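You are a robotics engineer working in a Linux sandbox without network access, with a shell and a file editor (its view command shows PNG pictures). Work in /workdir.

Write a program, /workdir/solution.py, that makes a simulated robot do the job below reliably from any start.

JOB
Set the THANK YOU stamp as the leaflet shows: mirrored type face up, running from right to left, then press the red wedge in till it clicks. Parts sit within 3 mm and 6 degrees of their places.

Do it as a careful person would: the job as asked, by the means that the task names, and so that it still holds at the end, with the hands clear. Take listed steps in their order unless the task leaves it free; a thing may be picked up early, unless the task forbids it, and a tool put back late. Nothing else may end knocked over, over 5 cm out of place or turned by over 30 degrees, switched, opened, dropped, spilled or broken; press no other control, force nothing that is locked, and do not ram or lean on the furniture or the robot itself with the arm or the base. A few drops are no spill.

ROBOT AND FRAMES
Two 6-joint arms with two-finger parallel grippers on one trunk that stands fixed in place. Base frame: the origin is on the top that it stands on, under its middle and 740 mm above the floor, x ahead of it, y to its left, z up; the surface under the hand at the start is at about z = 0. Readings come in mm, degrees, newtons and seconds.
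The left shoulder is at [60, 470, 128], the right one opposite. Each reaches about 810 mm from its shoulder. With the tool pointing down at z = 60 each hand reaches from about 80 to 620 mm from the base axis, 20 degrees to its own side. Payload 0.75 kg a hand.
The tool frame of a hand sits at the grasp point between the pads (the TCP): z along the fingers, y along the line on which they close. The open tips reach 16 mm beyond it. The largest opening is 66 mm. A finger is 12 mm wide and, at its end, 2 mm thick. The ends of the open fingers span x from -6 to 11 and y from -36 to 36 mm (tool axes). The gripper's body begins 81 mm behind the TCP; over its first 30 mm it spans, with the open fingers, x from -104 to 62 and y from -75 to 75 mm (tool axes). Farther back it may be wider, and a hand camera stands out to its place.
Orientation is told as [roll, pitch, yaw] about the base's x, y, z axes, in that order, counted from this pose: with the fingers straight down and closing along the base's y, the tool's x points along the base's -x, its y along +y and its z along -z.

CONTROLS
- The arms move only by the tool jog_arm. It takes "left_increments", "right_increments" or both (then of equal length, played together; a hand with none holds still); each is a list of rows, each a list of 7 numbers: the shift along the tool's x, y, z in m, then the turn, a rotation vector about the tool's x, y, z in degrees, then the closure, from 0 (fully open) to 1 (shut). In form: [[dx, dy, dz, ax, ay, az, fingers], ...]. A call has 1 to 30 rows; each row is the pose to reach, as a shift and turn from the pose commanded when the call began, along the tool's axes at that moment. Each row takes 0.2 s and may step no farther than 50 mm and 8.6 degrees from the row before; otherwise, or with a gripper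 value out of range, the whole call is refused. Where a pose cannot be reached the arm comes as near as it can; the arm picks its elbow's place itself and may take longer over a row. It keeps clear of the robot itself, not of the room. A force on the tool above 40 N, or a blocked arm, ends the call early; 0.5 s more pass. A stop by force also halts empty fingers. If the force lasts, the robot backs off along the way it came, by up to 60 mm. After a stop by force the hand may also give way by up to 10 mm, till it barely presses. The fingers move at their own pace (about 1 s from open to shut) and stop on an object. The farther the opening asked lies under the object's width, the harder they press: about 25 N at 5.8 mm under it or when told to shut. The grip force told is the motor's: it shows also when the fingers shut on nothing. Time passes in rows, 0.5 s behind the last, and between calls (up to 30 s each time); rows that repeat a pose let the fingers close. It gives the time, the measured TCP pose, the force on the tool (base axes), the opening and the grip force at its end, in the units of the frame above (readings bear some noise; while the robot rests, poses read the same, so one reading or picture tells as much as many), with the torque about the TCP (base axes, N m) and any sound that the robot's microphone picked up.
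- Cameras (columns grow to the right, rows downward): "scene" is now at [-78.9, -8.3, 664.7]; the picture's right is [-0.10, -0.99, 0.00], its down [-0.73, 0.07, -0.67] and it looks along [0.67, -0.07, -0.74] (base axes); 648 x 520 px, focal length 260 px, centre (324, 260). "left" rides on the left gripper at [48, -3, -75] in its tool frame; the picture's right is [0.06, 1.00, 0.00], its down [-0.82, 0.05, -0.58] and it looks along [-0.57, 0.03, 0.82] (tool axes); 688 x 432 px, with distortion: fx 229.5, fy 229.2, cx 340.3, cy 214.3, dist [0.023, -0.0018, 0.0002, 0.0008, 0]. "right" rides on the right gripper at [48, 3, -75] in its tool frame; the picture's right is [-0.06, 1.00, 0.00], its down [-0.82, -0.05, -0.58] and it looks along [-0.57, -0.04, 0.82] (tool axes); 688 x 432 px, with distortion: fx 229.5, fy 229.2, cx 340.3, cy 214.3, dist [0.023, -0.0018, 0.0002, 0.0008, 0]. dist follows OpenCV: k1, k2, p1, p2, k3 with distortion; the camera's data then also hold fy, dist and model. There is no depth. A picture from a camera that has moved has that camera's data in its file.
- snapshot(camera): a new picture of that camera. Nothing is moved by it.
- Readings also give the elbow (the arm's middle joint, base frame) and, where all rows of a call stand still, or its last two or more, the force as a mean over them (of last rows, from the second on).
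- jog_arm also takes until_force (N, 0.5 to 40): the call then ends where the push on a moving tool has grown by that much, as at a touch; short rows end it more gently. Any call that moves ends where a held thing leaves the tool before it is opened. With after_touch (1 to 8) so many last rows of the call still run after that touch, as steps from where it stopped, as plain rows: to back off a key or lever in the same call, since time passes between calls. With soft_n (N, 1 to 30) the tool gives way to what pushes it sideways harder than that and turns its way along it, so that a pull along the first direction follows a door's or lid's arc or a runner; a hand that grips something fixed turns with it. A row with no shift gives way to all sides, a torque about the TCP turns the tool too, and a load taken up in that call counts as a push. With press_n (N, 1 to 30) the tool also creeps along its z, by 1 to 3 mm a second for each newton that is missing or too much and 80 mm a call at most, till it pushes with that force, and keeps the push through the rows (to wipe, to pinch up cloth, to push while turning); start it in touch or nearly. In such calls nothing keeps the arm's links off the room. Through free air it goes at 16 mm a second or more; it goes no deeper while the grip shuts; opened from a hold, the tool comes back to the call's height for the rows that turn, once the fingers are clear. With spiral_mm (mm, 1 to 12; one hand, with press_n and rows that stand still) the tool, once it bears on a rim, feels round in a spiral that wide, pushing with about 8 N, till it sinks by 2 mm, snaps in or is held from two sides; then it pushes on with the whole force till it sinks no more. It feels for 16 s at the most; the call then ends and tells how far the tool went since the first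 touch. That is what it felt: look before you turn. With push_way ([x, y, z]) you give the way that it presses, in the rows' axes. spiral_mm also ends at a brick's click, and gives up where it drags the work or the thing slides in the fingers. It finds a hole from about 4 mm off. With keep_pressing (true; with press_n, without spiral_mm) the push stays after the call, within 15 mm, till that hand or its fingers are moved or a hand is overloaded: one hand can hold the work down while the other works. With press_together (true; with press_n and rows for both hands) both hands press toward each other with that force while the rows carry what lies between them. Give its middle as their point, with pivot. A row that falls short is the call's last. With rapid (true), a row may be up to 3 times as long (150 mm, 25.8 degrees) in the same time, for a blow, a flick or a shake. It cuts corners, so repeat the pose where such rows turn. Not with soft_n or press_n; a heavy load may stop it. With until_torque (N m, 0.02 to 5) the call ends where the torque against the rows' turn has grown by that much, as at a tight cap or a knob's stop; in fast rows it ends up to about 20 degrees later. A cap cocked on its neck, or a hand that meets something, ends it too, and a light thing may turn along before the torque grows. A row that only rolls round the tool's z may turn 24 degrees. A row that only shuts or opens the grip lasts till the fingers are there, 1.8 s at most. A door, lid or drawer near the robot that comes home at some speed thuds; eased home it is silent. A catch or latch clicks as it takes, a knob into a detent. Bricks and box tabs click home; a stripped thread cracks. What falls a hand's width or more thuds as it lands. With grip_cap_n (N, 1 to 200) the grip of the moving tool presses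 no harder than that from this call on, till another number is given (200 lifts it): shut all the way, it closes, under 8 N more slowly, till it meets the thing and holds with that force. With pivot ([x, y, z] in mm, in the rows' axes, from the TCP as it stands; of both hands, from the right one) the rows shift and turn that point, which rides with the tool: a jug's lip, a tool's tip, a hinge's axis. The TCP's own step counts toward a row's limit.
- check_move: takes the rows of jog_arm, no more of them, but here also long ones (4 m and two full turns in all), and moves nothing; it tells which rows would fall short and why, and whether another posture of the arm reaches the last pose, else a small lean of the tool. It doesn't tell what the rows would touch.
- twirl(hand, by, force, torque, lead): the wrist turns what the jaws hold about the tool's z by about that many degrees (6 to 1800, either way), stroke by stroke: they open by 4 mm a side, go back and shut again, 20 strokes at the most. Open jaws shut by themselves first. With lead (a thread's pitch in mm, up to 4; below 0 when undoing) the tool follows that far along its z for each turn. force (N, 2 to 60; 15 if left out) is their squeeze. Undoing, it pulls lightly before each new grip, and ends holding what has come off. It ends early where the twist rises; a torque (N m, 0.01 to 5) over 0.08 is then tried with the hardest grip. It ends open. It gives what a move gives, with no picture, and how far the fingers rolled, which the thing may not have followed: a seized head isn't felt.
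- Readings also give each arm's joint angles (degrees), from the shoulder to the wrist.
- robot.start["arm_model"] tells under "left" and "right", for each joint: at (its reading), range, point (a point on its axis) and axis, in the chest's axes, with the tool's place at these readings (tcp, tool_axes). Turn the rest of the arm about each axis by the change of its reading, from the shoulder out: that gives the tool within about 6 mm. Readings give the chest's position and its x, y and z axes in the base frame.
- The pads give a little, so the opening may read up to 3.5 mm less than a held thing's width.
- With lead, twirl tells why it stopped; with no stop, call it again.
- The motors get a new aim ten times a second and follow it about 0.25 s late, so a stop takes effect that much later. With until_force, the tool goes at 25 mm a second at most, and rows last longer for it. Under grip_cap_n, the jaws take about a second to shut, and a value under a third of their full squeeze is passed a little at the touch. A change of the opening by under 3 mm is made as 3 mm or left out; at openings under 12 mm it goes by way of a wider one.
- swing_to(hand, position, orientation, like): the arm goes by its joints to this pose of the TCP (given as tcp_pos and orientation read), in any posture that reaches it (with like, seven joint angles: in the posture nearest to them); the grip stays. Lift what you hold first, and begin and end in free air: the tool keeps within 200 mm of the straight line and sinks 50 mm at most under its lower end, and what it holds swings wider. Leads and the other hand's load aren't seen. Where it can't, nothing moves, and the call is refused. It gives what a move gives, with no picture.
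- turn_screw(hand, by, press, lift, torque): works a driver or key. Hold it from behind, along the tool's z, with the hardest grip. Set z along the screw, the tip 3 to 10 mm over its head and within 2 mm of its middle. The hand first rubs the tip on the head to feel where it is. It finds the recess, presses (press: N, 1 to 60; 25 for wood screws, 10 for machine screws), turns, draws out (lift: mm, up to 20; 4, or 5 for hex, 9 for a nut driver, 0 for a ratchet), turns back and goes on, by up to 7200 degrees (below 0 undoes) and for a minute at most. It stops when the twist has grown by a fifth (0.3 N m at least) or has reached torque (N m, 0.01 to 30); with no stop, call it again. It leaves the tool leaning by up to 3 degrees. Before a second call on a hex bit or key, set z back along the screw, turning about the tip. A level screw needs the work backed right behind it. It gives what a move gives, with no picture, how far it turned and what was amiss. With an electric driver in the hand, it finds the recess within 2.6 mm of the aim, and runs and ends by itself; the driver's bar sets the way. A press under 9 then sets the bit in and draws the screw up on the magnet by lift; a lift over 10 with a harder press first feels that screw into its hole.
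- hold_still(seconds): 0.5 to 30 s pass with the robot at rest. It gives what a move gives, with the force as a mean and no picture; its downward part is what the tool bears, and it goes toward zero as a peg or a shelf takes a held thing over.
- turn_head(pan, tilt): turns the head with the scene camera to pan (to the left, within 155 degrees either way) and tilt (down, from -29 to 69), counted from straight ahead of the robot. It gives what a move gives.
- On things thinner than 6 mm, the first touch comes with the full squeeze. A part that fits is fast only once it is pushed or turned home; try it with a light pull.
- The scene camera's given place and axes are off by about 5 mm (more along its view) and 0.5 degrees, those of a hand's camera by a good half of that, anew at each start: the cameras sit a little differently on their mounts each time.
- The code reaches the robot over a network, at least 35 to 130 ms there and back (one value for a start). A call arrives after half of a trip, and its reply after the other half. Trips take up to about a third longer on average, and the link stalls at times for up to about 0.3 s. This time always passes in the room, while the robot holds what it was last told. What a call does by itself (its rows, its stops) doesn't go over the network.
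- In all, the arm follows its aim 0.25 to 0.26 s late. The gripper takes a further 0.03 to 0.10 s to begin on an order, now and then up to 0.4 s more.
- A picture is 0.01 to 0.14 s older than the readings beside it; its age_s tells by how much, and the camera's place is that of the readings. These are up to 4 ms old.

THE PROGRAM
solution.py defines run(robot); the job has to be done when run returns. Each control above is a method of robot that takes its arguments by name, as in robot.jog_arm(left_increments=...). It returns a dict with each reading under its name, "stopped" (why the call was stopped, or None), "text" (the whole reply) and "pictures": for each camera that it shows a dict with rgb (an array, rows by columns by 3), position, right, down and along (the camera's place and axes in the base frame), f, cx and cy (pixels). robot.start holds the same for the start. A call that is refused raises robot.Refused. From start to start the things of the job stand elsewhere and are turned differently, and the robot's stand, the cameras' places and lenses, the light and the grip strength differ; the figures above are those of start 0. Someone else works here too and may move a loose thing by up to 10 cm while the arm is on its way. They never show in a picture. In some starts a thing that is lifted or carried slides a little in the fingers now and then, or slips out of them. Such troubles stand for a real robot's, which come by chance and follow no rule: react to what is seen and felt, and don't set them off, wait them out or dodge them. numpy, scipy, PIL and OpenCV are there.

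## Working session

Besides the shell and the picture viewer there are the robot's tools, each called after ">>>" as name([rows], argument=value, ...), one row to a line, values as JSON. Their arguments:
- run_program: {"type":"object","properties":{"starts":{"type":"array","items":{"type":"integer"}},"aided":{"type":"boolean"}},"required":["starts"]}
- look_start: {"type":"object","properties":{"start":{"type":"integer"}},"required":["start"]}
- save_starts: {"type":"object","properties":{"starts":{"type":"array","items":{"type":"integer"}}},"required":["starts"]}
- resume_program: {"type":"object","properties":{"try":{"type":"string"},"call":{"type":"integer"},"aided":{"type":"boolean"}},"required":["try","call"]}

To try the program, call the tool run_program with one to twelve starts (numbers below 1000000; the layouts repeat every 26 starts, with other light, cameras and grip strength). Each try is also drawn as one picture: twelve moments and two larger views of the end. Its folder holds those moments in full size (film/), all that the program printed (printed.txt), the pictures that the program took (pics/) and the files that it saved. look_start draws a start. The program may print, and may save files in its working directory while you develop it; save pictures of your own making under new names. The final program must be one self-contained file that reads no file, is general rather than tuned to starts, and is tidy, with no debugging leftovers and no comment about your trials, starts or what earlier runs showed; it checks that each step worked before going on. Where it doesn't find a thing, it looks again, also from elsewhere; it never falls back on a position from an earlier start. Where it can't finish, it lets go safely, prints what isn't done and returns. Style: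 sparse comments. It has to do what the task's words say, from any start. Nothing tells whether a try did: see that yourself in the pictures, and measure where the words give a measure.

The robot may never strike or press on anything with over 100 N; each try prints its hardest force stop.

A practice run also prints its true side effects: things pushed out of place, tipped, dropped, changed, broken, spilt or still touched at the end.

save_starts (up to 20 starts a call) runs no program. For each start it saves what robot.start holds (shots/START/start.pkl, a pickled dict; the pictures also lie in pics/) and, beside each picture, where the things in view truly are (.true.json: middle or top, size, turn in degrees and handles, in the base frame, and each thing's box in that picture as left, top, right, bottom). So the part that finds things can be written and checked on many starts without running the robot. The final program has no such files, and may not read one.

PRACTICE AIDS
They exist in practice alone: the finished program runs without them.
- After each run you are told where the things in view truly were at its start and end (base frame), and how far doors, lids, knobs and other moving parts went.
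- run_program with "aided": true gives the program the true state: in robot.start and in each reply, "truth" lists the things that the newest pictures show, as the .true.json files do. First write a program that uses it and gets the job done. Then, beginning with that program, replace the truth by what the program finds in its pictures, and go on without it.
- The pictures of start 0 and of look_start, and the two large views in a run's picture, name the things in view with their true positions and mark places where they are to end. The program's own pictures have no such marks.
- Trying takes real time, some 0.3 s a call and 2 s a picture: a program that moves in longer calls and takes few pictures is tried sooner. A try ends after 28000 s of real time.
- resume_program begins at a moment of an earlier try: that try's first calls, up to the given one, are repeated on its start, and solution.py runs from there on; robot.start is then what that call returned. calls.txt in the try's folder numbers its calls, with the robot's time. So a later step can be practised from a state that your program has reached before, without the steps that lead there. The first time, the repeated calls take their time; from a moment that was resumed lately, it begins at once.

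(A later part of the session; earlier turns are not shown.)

>>> run_program(starts=[13,14,15,16,17,18,19,21,23,24,25,83], aided=true)

```text
start 13: the program ran to its end; ended at 433 s after 290 calls; force stops 0; side effects: none; picture: runs/024_start13/film.png
truly, at the start (base frame, mm): letter t block middle [441.0, 306.0, 12.0], turned 146.0 degrees; letter h block middle [185.0, -292.0, 12.0], turned -81.0 degrees; letter a block middle [314.0, -321.0, 12.0], turned -172.0 degrees; letter n block middle [270.0, 352.0, 12.0], turned 11.0 degrees; letter k block middle [382.0, -259.0, 20.0], turned 126.0 degrees; heart block middle [329.0, 177.0, 20.0], turned 25.0 degrees; letter y block middle [439.0, 199.0, 12.0], turned 5.0 degrees; letter o block middle [315.0, 357.0, 12.0], turned 58.0 degrees; letter u block middle [210.0, -201.0, 12.0], turned -11.0 degrees; locking wedge middle [303.0, -211.0, 15.0], turned -63.0 degrees; letter l block middle [357.0, -206.0, 20.0], turned -87.0 degrees; stamp holder middle [302.0, 7.0, 19.0], turned -90.0 degrees; type board middle [317.0, 7.0, 8.0], turned -90.0 degrees; letter e block middle [277.0, 220.0, 20.0], turned -95.0 degrees; leaflet middle [578.0, -89.0, 133.0], turned -92.0 degrees
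truly, at the end (base frame, mm): letter t block middle [303.0, -78.0, 32.0], turned -90.0 degrees; letter h block middle [302.0, -60.0, 32.0], turned -90.0 degrees; letter a block middle [302.0, -41.0, 32.0], turned -90.0 degrees; letter n block middle [303.0, -22.0, 32.0], turned 90.0 degrees; letter k block middle [302.0, -4.0, 32.0], turned -90.0 degrees; heart block middle [302.0, 16.0, 32.0], turned -90.0 degrees; letter y block middle [303.0, 35.0, 32.0], turned -90.0 degrees; letter o block middle [302.0, 54.0, 32.0], turned 90.0 degrees; letter u block middle [302.0, 73.0, 32.0], turned -90.0 degrees; locking wedge middle [302.0, 91.0, 31.0], turned -90.0 degrees; letter e block middle [277.0, 220.0, 20.0], turned -95.0 degrees; letter l block middle [357.0, -206.0, 20.0], turned -87.0 degrees; stamp holder middle [302.0, 7.0, 19.0], turned -90.0 degrees; type board middle [317.0, 7.0, 8.0], turned -90.0 degrees
The type is set and the wedge has clicked in.
calls 290 sim 433 real 536 cpu 28 mishaps []

start 14: the program ran to its end; ended at 639 s after 390 calls; force stops 0; side effects: none; picture: runs/024_start14/film.png
truly, at the start (base frame, mm): letter t block middle [195.0, 180.0, 8.0], turned 17.0 degrees; letter h block middle [350.0, -322.0, 12.0], turned 92.0 degrees; letter a block middle [269.0, -321.0, 12.0], turned -60.0 degrees; letter n block middle [443.0, 292.0, 12.0], turned 141.0 degrees; letter k block middle [278.0, -247.0, 20.0], turned 31.0 degrees; heart block middle [447.0, 175.0, 12.0], turned 19.0 degrees; letter y block middle [267.0, 180.0, 20.0], turned -15.0 degrees; letter o block middle [444.0, 225.0, 12.0], turned 108.0 degrees; letter u block middle [403.0, -308.0, 12.0], turned 65.0 degrees; locking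 wedge middle [278.0, -172.0, 15.0], turned 22.0 degrees; stamp holder middle [302.0, 7.0, 19.0], turned -90.0 degrees; type board middle [317.0, 7.0, 8.0], turned -90.0 degrees; letter l block middle [357.0, -206.0, 20.0], turned -87.0 degrees; letter e block middle [277.0, 220.0, 20.0], turned -95.0 degrees; leaflet middle [580.0, -56.0, 133.0], turned -91.0 degrees
truly, at the end (base frame, mm): letter t block middle [302.0, -76.0, 32.0], turned -90.0 degrees; letter h block middle [302.0, -58.0, 32.0], turned 90.0 degrees; letter a block middle [302.0, -39.0, 32.0], turned -90.0 degrees; letter n block middle [302.0, -21.0, 32.0], turned 90.0 degrees; letter k block middle [302.0, -3.0, 32.0], turned -90.0 degrees; heart block middle [302.0, 17.0, 32.0], turned -90.0 degrees; letter y block middle [302.0, 36.0, 32.0], turned -90.0 degrees; letter o block middle [302.0, 55.0, 32.0], turned 90.0 degrees; letter u block middle [302.0, 75.0, 32.0], turned -90.0 degrees; locking wedge middle [302.0, 93.0, 31.0], turned -90.0 degrees; letter e block middle [277.0, 220.0, 20.0], turned -95.0 degrees; letter l block middle [357.0, -206.0, 20.0], turned -87.0 degrees; stamp holder middle [302.0, 8.0, 19.0], turned -90.0 degrees
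The type is set and the wedge has clicked in.
calls 390 sim 638 real 887 cpu 59 mishaps ['221 travel there is no free way', '222 travel there is no free way']

start 15: the program ran to its end; ended at 419 s after 269 calls; force stops 0; side effects: none; picture: runs/024_start15/film.png
truly, at the start (base frame, mm): letter t block middle [379.0, 204.0, 12.0], turned -17.0 degrees; letter h block middle [231.0, -196.0, 20.0], turned 54.0 degrees; letter a block middle [275.0, -372.0, 12.0], turned 131.0 degrees; letter n block middle [378.0, 253.0, 16.0], turned -80.0 degrees; letter k block middle [255.0, -301.0, 20.0], turned 14.0 degrees; heart block middle [389.0, 155.0, 12.0], turned 82.0 degrees; letter y block middle [240.0, 306.0, 12.0], turned -144.0 degrees; letter o block middle [367.0, 302.0, 12.0], turned -141.0 degrees; letter u block middle [263.0, -258.0, 20.0], turned 140.0 degrees; locking wedge middle [202.0, -287.0, 15.0], turned 150.0 degrees; stamp holder middle [252.0, -43.0, 19.0], turned -90.0 degrees; type board middle [267.0, -43.0, 8.0], turned -90.0 degrees; letter e block middle [227.0, 170.0, 20.0], turned -95.0 degrees; letter l block middle [307.0, -256.0, 20.0], turned -87.0 degrees; leaflet middle [504.0, -147.0, 133.0], turned -97.0 degrees
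truly, at the end (base frame, mm): letter t block middle [253.0, -128.0, 32.0], turned -90.0 degrees; letter h block middle [252.0, -110.0, 32.0], turned 90.0 degrees; letter a block middle [252.0, -91.0, 32.0], turned -90.0 degrees; letter n block middle [253.0, -72.0, 32.0], turned -90.0 degrees; letter k block middle [253.0, -54.0, 32.0], turned -90.0 degrees; heart block middle [253.0, -35.0, 32.0], turned -90.0 degrees; letter y block middle [252.0, -15.0, 32.0], turned -90.0 degrees; letter o block middle [253.0, 3.0, 32.0], turned -90.0 degrees; letter u block middle [252.0, 23.0, 32.0], turned -90.0 degrees; locking wedge middle [252.0, 41.0, 31.0], turned -89.0 degrees; letter l block middle [307.0, -256.0, 20.0], turned -87.0 degrees; letter e block middle [227.0, 170.0, 20.0], turned -95.0 degrees; leaflet middle [504.0, -147.0, 133.0], turned -97.0 degrees; stamp holder middle [252.0, -44.0, 19.0], turned -90.0 degrees; type board middle [267.0, -43.0, 8.0], turned -90.0 degrees
The type is set and the wedge has clicked in.
calls 269 sim 419 real 525 cpu 26 mishaps []

start 16: the program ran to its end; ended at 565 s after 343 calls; force stops 0; side effects: none; picture: runs/024_start16/film.png
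truly, at the start (base frame, mm): letter t block middle [304.0, 298.0, 20.0], turned 176.0 degrees; letter h block middle [218.0, -147.0, 20.0], turned -130.0 degrees; letter a block middle [244.0, -222.0, 20.0], turned -107.0 degrees; letter n block middle [296.0, 207.0, 20.0], turned 157.0 degrees; letter k block middle [267.0, -155.0, 20.0], turned -53.0 degrees; heart block middle [212.0, 394.0, 12.0], turned 119.0 degrees; letter y block middle [256.0, 398.0, 12.0], turned -82.0 degrees; letter o block middle [388.0, 291.0, 12.0], turned -56.0 degrees; letter u block middle [329.0, -282.0, 9.0], turned -139.0 degrees; locking wedge middle [181.0, -270.0, 7.0], turned 76.0 degrees; letter l block middle [307.0, -156.0, 20.0], turned -87.0 degrees; leaflet middle [513.0, 29.0, 133.0], turned -86.0 degrees; letter e block middle [227.0, 270.0, 20.0], turned -95.0 degrees; stamp holder middle [252.0, 57.0, 19.0], turned -90.0 degrees; type board middle [267.0, 57.0, 8.0], turned -90.0 degrees
truly, at the end (base frame, mm): letter t block middle [252.0, -28.0, 32.0], turned -90.0 degrees; letter h block middle [252.0, -10.0, 32.0], turned -90.0 degrees; letter a block middle [252.0, 9.0, 32.0], turned -90.0 degrees; letter n block middle [252.0, 28.0, 32.0], turned -90.0 degrees; letter k block middle [252.0, 46.0, 32.0], turned -90.0 degrees; heart block middle [252.0, 65.0, 32.0], turned -90.0 degrees; letter y block middle [252.0, 85.0, 32.0], turned -90.0 degrees; letter o block middle [252.0, 103.0, 32.0], turned -90.0 degrees; letter u block middle [252.0, 123.0, 32.0], turned -90.0 degrees; locking wedge middle [252.0, 141.0, 31.0], turned 90.0 degrees; letter e block middle [227.0, 270.0, 20.0], turned -95.0 degrees; letter l block middle [307.0, -156.0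, 20.0], turned -87.0 degrees; stamp holder middle [252.0, 56.0, 19.0], turned -90.0 degrees; type board middle [267.0, 57.0, 8.0], turned -90.0 degrees
The type is set and the wedge has clicked in.
calls 343 sim 565 real 745 cpu 49 mishaps []

start 17: the program ran to its end; ended at 488 s after 305 calls; force stops 0; side effects: none; picture: runs/024_start17/film.png
truly, at the start (base frame, mm): letter t block middle [346.0, 184.0, 12.0], turned 30.0 degrees; letter h block middle [147.0, -373.0, 12.0], turned -179.0 degrees; letter a block middle [108.0, -281.0, 16.0], turned -134.0 degrees; letter n block middle [311.0, 271.0, 16.0], turned -15.0 degrees; letter k block middle [247.0, -373.0, 12.0], turned -152.0 degrees; heart block middle [195.0, 134.0, 20.0], turned -101.0 degrees; letter y block middle [232.0, 305.0, 12.0], turned -147.0 degrees; letter o block middle [219.0, 219.0, 20.0], turned -164.0 degrees; letter u block middle [232.0, -220.0, 20.0], turned -42.0 degrees; locking wedge middle [109.0, -214.0, 7.0], turned -90.0 degrees; leaflet middle [455.0, -92.0, 133.0], turned -84.0 degrees; stamp holder middle [202.0, -43.0, 19.0], turned -90.0 degrees; type board middle [217.0, -43.0, 8.0], turned -90.0 degrees; letter e block middle [177.0, 170.0, 20.0], turned -95.0 degrees; letter l block middle [257.0, -256.0, 20.0], turned -87.0 degrees
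truly, at the end (base frame, mm): letter t block middle [203.0, -128.0, 32.0], turned -90.0 degrees; letter h block middle [203.0, -110.0, 32.0], turned -90.0 degrees; letter a block middle [203.0, -91.0, 32.0], turned -90.0 degrees; letter n block middle [203.0, -72.0, 32.0], turned -90.0 degrees; letter k block middle [203.0, -54.0, 32.0], turned -90.0 degrees; heart block middle [202.0, -34.0, 32.0], turned -90.0 degrees; letter y block middle [203.0, -15.0, 32.0], turned -90.0 degrees; letter o block middle [203.0, 4.0, 32.0], turned -90.0 degrees; letter u block middle [203.0, 24.0, 32.0], turned -90.0 degrees; locking wedge middle [202.0, 41.0, 31.0], turned -91.0 degrees; letter l block middle [257.0, -256.0, 20.0], turned -87.0 degrees; letter e block middle [177.0, 170.0, 20.0], turned -95.0 degrees; leaflet middle [455.0, -92.0, 133.0], turned -84.0 degrees; stamp holder middle [203.0, -43.0, 19.0], turned -90.0 degrees; type board middle [217.0, -43.0, 8.0], turned -90.0 degrees
The type is set and the wedge has clicked in.
calls 305 sim 488 real 601 cpu 38 mishaps []

start 18: the program ran to its end; ended at 527 s after 337 calls; force stops 0; side effects: none; picture: runs/024_start18/film.png
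truly, at the start (base frame, mm): letter t block middle [148.0, 292.0, 12.0], turned 173.0 degrees; letter h block middle [57.0, -232.0, 12.0], turned 75.0 degrees; letter a block middle [220.0, -379.0, 9.0], turned 34.0 degrees; letter n block middle [176.0, 211.0, 20.0], turned -163.0 degrees; letter k block middle [127.0, -208.0, 20.0], turned -94.0 degrees; heart block middle [293.0, 304.0, 12.0], turned 105.0 degrees; letter y block middle [173.0, 123.0, 20.0], turned 151.0 degrees; letter o block middle [292.0, 217.0, 12.0], turned 93.0 degrees; letter u block middle [200.0, -306.0, 20.0], turned -140.0 degrees; locking wedge middle [116.0, -272.0, 15.0], turned 88.0 degrees; letter l block middle [207.0, -256.0, 20.0], turned -87.0 degrees; leaflet middle [403.0, -42.0, 133.0], turned -92.0 degrees; letter e block middle [127.0, 170.0, 20.0], turned -95.0 degrees; stamp holder middle [152.0, -43.0, 19.0], turned -90.0 degrees; type board middle [167.0, -43.0, 8.0], turned -90.0 degrees
truly, at the end (base frame, mm): letter t block middle [152.0, -127.0, 32.0], turned -90.0 degrees; letter h block middle [152.0, -109.0, 32.0], turned 90.0 degrees; letter a block middle [152.0, -90.0, 32.0], turned -90.0 degrees; letter n block middle [152.0, -71.0, 32.0], turned -90.0 degrees; letter k block middle [152.0, -53.0, 32.0], turned -90.0 degrees; heart block middle [152.0, -33.0, 32.0], turned -90.0 degrees; letter y block middle [152.0, -14.0, 32.0], turned -90.0 degrees; letter o block middle [152.0, 5.0, 32.0], turned 90.0 degrees; letter u block middle [152.0, 25.0, 32.0], turned -90.0 degrees; locking wedge middle [152.0, 42.0, 31.0], turned -90.0 degrees; letter l block middle [207.0, -256.0, 20.0], turned -87.0 degrees; letter e block middle [127.0, 170.0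, 20.0], turned -95.0 degrees; leaflet middle [403.0, -42.0, 133.0], turned -92.0 degrees; stamp holder middle [152.0, -43.0, 19.0], turned -90.0 degrees; type board middle [167.0, -43.0, 8.0], turned -90.0 degrees
The type is set and the wedge has clicked in.
calls 337 sim 527 real 635 cpu 36 mishaps []

start 19: the program ran to its end; ended at 458 s after 300 calls; force stops 0; side effects: none; picture: runs/024_start19/film.png
truly, at the start (base frame, mm): letter t block middle [211.0, 210.0, 20.0], turned 1.0 degrees; letter h block middle [190.0, -204.0, 20.0], turned 76.0 degrees; letter a block middle [227.0, -258.0, 20.0], turned -67.0 degrees; letter n block middle [196.0, 271.0, 20.0], turned -135.0 degrees; letter k block middle [214.0, -308.0, 16.0], turned -38.0 degrees; heart block middle [280.0, 356.0, 12.0], turned -132.0 degrees; letter y block middle [185.0, 336.0, 12.0], turned 147.0 degrees; letter o block middle [231.0, 354.0, 12.0], turned -169.0 degrees; letter u block middle [108.0, -273.0, 12.0], turned 82.0 degrees; locking wedge middle [226.0, -163.0, 15.0], turned -118.0 degrees; leaflet middle [464.0, 26.0, 133.0], turned -87.0 degrees; stamp holder middle [202.0, 7.0, 19.0], turned -90.0 degrees; type board middle [217.0, 7.0, 8.0], turned -90.0 degrees; letter l block middle [257.0, -206.0, 20.0], turned -87.0 degrees; letter e block middle [177.0, 220.0, 20.0], turned -95.0 degrees; posy board middle [472.0, -735.0, 16.0], turned -90.0 degrees
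truly, at the end (base frame, mm): letter t block middle [203.0, -78.0, 32.0], turned -90.0 degrees; letter h block middle [203.0, -60.0, 32.0], turned 90.0 degrees; letter a block middle [202.0, -41.0, 32.0], turned -90.0 degrees; letter n block middle [203.0, -22.0, 32.0], turned -90.0 degrees; letter k block middle [203.0, -4.0, 32.0], turned -90.0 degrees; heart block middle [203.0, 15.0, 32.0], turned -90.0 degrees; letter y block middle [203.0, 35.0, 32.0], turned -90.0 degrees; letter o block middle [202.0, 53.0, 32.0], turned 90.0 degrees; letter u block middle [203.0, 74.0, 32.0], turned -90.0 degrees; locking wedge middle [203.0, 91.0, 31.0], turned -90.0 degrees; letter e block middle [177.0, 220.0, 20.0], turned -95.0 degrees; letter l block middle [257.0, -206.0, 20.0], turned -87.0 degrees; stamp holder middle [203.0, 6.0, 19.0], turned -90.0 degrees; type board middle [217.0, 7.0, 8.0], turned -90.0 degrees
The type is set and the wedge has clicked in.
calls 300 sim 458 real 557 cpu 34 mishaps []

start 21: the program ran to its end; ended at 409 s after 282 calls; force stops 0; side effects: none; picture: runs/024_start21/film.png
truly, at the start (base frame, mm): letter t block middle [226.0, 220.0, 20.0], turned -125.0 degrees; letter h block middle [214.0, -164.0, 20.0], turned 15.0 degrees; letter a block middle [232.0, -120.0, 20.0], turned -77.0 degrees; letter n block middle [309.0, 406.0, 12.0], turned 144.0 degrees; letter k block middle [279.0, -251.0, 12.0], turned 31.0 degrees; heart block middle [339.0, 220.0, 12.0], turned -132.0 degrees; letter y block middle [255.0, 396.0, 12.0], turned -128.0 degrees; letter o block middle [341.0, 350.0, 12.0], turned -48.0 degrees; letter u block middle [139.0, -248.0, 12.0], turned 112.0 degrees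; locking wedge middle [254.0, -201.0, 15.0], turned 90.0 degrees; leaflet middle [472.0, 57.0, 133.0], turned -90.0 degrees; stamp holder middle [202.0, 54.0, 19.0], turned -78.0 degrees; type board middle [217.0, 57.0, 8.0], turned -78.0 degrees; letter l block middle [300.0, -143.0, 20.0], turned -75.0 degrees; letter e block middle [133.0, 257.0, 20.0], turned -83.0 degrees
truly, at the end (base frame, mm): letter t block middle [220.0, -29.0, 32.0], turned -78.0 degrees; letter h block middle [216.0, -11.0, 32.0], turned 102.0 degrees; letter a block middle [212.0, 7.0, 32.0], turned -78.0 degrees; letter n block middle [208.0, 25.0, 32.0], turned 102.0 degrees; letter k block middle [204.0, 43.0, 32.0], turned -78.0 degrees; heart block middle [200.0, 62.0, 32.0], turned -78.0 degrees; letter y block middle [196.0, 81.0, 32.0], turned -78.0 degrees; letter o block middle [193.0, 99.0, 32.0], turned -78.0 degrees; letter u block middle [188.0, 119.0, 32.0], turned -78.0 degrees; locking wedge middle [185.0, 136.0, 31.0], turned -78.0 degrees; letter e block middle [134.0, 257.0, 20.0], turned -83.0 degrees; letter l block middle [300.0, -143.0, 20.0], turned -75.0 degrees; stamp holder middle [202.0, 54.0, 19.0], turned -78.0 degrees; type board middle [217.0, 57.0, 8.0], turned -78.0 degrees; leaflet middle [472.0, 57.0, 133.0], turned -90.0 degrees
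The type is set and the wedge has clicked in.
calls 282 sim 409 real 509 cpu 28 mishaps []

start 23: the program ran to its end; ended at 411 s after 273 calls; force stops 0; side effects: none; picture: runs/024_start23/film.png
truly, at the start (base frame, mm): letter t block middle [285.0, 178.0, 12.0], turned -120.0 degrees; letter h block middle [154.0, -179.0, 20.0], turned 122.0 degrees; letter a block middle [58.0, -260.0, 12.0], turned -176.0 degrees; letter n block middle [166.0, 247.0, 20.0], turned -80.0 degrees; letter k block middle [109.0, -155.0, 20.0], turned 106.0 degrees; heart block middle [241.0, 209.0, 20.0], turned -180.0 degrees; letter y block middle [181.0, 347.0, 12.0], turned -56.0 degrees; letter o block middle [151.0, 178.0, 20.0], turned 57.0 degrees; letter u block middle [184.0, -241.0, 20.0], turned -137.0 degrees; locking wedge middle [112.0, -244.0, 15.0], turned -180.0 degrees; leaflet middle [428.0, 80.0, 133.0], turned -93.0 degrees; letter l block middle [207.0, -206.0, 20.0], turned -87.0 degrees; stamp holder middle [152.0, 7.0, 19.0], turned -90.0 degrees; type board middle [167.0, 7.0, 8.0], turned -90.0 degrees; letter e block middle [127.0, 220.0, 20.0], turned -95.0 degrees
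truly, at the end (base frame, mm): letter t block middle [152.0, -78.0, 32.0], turned -90.0 degrees; letter h block middle [152.0, -60.0, 32.0], turned 90.0 degrees; letter a block middle [152.0, -41.0, 32.0], turned -90.0 degrees; letter n block middle [152.0, -22.0, 32.0], turned -90.0 degrees; letter k block middle [152.0, -4.0, 32.0], turned -90.0 degrees; heart block middle [152.0, 16.0, 32.0], turned -90.0 degrees; letter y block middle [152.0, 35.0, 32.0], turned -90.0 degrees; letter o block middle [152.0, 54.0, 32.0], turned 90.0 degrees; letter u block middle [152.0, 73.0, 32.0], turned -90.0 degrees; locking wedge middle [152.0, 91.0, 31.0], turned -91.0 degrees; letter l block middle [207.0, -206.0, 20.0], turned -87.0 degrees; letter e block middle [127.0, 220.0, 20.0], turned -95.0 degrees; leaflet middle [428.0, 80.0, 133.0], turned -93.0 degrees; stamp holder middle [152.0, 7.0, 19.0], turned -90.0 degrees
The type is set and the wedge has clicked in.
calls 273 sim 411 real 527 cpu 26 mishaps []

start 24: the program ran to its end; ended at 512 s after 337 calls; force stops 0; side effects: none; picture: runs/024_start24/film.png
truly, at the start (base frame, mm): letter t block middle [376.0, 167.0, 20.0], turned -149.0 degrees; letter h block middle [349.0, -316.0, 12.0], turned -118.0 degrees; letter a block middle [304.0, -241.0, 20.0], turned 87.0 degrees; letter n block middle [194.0, 255.0, 10.0], turned 155.0 degrees; letter k block middle [380.0, -315.0, 9.0], turned 63.0 degrees; heart block middle [337.0, 324.0, 12.0], turned -113.0 degrees; letter y block middle [440.0, 231.0, 12.0], turned -98.0 degrees; letter o block middle [407.0, 350.0, 12.0], turned -109.0 degrees; letter u block middle [359.0, -136.0, 20.0], turned -91.0 degrees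; locking wedge middle [318.0, -199.0, 15.0], turned 151.0 degrees; stamp holder middle [302.0, 7.0, 19.0], turned -90.0 degrees; type board middle [317.0, 7.0, 8.0], turned -90.0 degrees; letter l block middle [357.0, -206.0, 20.0], turned -87.0 degrees; letter e block middle [277.0, 220.0, 20.0], turned -95.0 degrees; leaflet middle [571.0, 115.0, 133.0], turned -91.0 degrees
truly, at the end (base frame, mm): letter t block middle [302.0, -77.0, 32.0], turned -90.0 degrees; letter h block middle [302.0, -60.0, 32.0], turned -90.0 degrees; letter a block middle [302.0, -41.0, 32.0], turned -90.0 degrees; letter n block middle [302.0, -22.0, 32.0], turned 90.0 degrees; letter k block middle [302.0, -4.0, 32.0], turned -90.0 degrees; heart block middle [302.0, 16.0, 32.0], turned -90.0 degrees; letter y block middle [302.0, 35.0, 32.0], turned -90.0 degrees; letter o block middle [302.0, 54.0, 32.0], turned -90.0 degrees; letter u block middle [302.0, 74.0, 32.0], turned -90.0 degrees; locking wedge middle [302.0, 92.0, 31.0], turned -90.0 degrees; letter e block middle [277.0, 220.0, 20.0], turned -95.0 degrees; letter l block middle [357.0, -210.0, 20.0], turned -86.0 degrees; stamp holder middle [302.0, 7.0, 19.0], turned -90.0 degrees
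The type is set and the wedge has clicked in.
calls 337 sim 512 real 649 cpu 35 mishaps []

start 25: the program ran to its end; ended at 420 s after 283 calls; force stops 0; side effects: none; picture: runs/024_start25/film.png
truly, at the start (base frame, mm): letter t block middle [404.0, 351.0, 12.0], turned 82.0 degrees; letter h block middle [376.0, -245.0, 20.0], turned 109.0 degrees; letter a block middle [357.0, -322.0, 12.0], turned 67.0 degrees; letter n block middle [245.0, 160.0, 20.0], turned 89.0 degrees; letter k block middle [212.0, -301.0, 12.0], turned 30.0 degrees; heart block middle [380.0, 273.0, 20.0], turned 24.0 degrees; letter y block middle [308.0, 260.0, 20.0], turned 145.0 degrees; letter o block middle [264.0, 354.0, 12.0], turned 78.0 degrees; letter u block middle [207.0, -201.0, 16.0], turned 58.0 degrees; locking wedge middle [319.0, -181.0, 15.0], turned 5.0 degrees; letter e block middle [277.0, 220.0, 20.0], turned -95.0 degrees; stamp holder middle [302.0, 7.0, 19.0], turned -90.0 degrees; type board middle [317.0, 7.0, 8.0], turned -90.0 degrees; letter l block middle [357.0, -206.0, 20.0], turned -87.0 degrees; leaflet middle [563.0, -89.0, 133.0], turned -95.0 degrees
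truly, at the end (base frame, mm): letter t block middle [303.0, -78.0, 32.0], turned -90.0 degrees; letter h block middle [302.0, -60.0, 32.0], turned 90.0 degrees; letter a block middle [302.0, -41.0, 32.0], turned -90.0 degrees; letter n block middle [303.0, -22.0, 32.0], turned 90.0 degrees; letter k block middle [302.0, -4.0, 32.0], turned -90.0 degrees; heart block middle [302.0, 16.0, 32.0], turned -90.0 degrees; letter y block middle [303.0, 35.0, 32.0], turned -90.0 degrees; letter o block middle [302.0, 54.0, 32.0], turned 90.0 degrees; letter u block middle [302.0, 73.0, 32.0], turned -90.0 degrees; locking wedge middle [302.0, 91.0, 31.0], turned -90.0 degrees; letter e block middle [277.0, 220.0, 20.0], turned -95.0 degrees; letter l block middle [357.0, -206.0, 20.0], turned -87.0 degrees; stamp holder middle [302.0, 7.0, 19.0], turned -90.0 degrees
The type is set and the wedge has clicked in.
calls 283 sim 420 real 519 cpu 27 mishaps []

start 83: the program ran to its end; ended at 494 s after 298 calls; force stops 0; side effects: none; picture: runs/024_start83/film.png
truly, at the start (base frame, mm): letter t block middle [255.0, 299.0, 12.0], turned -110.0 degrees; letter h block middle [220.0, -311.0, 20.0], turned -22.0 degrees; letter a block middle [201.0, -214.0, 20.0], turned 19.0 degrees; letter n block middle [328.0, 306.0, 12.0], turned -6.0 degrees; letter k block middle [180.0, -261.0, 20.0], turned -46.0 degrees; heart block middle [107.0, 186.0, 16.0], turned 144.0 degrees; letter y block middle [246.0, 217.0, 20.0], turned -38.0 degrees; letter o block middle [345.0, 163.0, 12.0], turned -42.0 degrees; letter u block middle [249.0, -218.0, 20.0], turned -152.0 degrees; locking wedge middle [127.0, -364.0, 7.0], turned 21.0 degrees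; leaflet middle [468.0, -143.0, 133.0], turned -93.0 degrees; letter l block middle [257.0, -256.0, 20.0], turned -87.0 degrees; letter e block middle [177.0, 170.0, 20.0], turned -95.0 degrees; stamp holder middle [202.0, -43.0, 19.0], turned -90.0 degrees; type board middle [217.0, -43.0, 8.0], turned -90.0 degrees
truly, at the end (base frame, mm): letter t block middle [202.0, -128.0, 32.0], turned -90.0 degrees; letter h block middle [202.0, -110.0, 32.0], turned 90.0 degrees; letter a block middle [202.0, -91.0, 32.0], turned -90.0 degrees; letter n block middle [202.0, -72.0, 32.0], turned -90.0 degrees; letter k block middle [202.0, -54.0, 32.0], turned -90.0 degrees; heart block middle [202.0, -34.0, 32.0], turned -90.0 degrees; letter y block middle [202.0, -15.0, 32.0], turned -90.0 degrees; letter o block middle [202.0, 3.0, 32.0], turned -90.0 degrees; letter u block middle [201.0, 23.0, 32.0], turned -90.0 degrees; locking wedge middle [202.0, 41.0, 31.0], turned -90.0 degrees; letter l block middle [257.0, -256.0, 20.0], turned -87.0 degrees; letter e block middle [177.0, 170.0, 20.0], turned -95.0 degrees; leaflet middle [468.0, -143.0, 133.0], turned -93.0 degrees; stamp holder middle [202.0, -44.0, 19.0], turned -90.0 degrees; type board middle [217.0, -43.0, 8.0], turned -90.0 degrees
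The type is set and the wedge has clicked in.
calls 298 sim 494 real 597 cpu 40 mishaps []
```

```bash
cd /workdir; ls; wc -l src/*.py; cat build.sh; ls tries 2>/dev/null | tail -5
```

```text
build.sh
dev
pics
runs
shots
solution.py
src
start0
  107 src/a_geom.py
  173 src/b_view.py
   39 src/c_finger.py
  104 src/d_board.py
  117 src/e_kin.py
  145 src/f_shape.py
  213 src/g_find.py
  229 src/h_arm.py
  170 src/i_plan.py
  463 src/j_job.py
 1760 total
#!/bin/bash
# usage: build.sh [final | extra.py]
cd /workdir
if [ "$1" = final ]; then cat src/*.py > solution.py; else cat src/*.py dev/tail.py $1 > solution.py; fi
python -c "exec(open('solution.py').read(), {'__name__':'x'})" && wc -l solution.py
```

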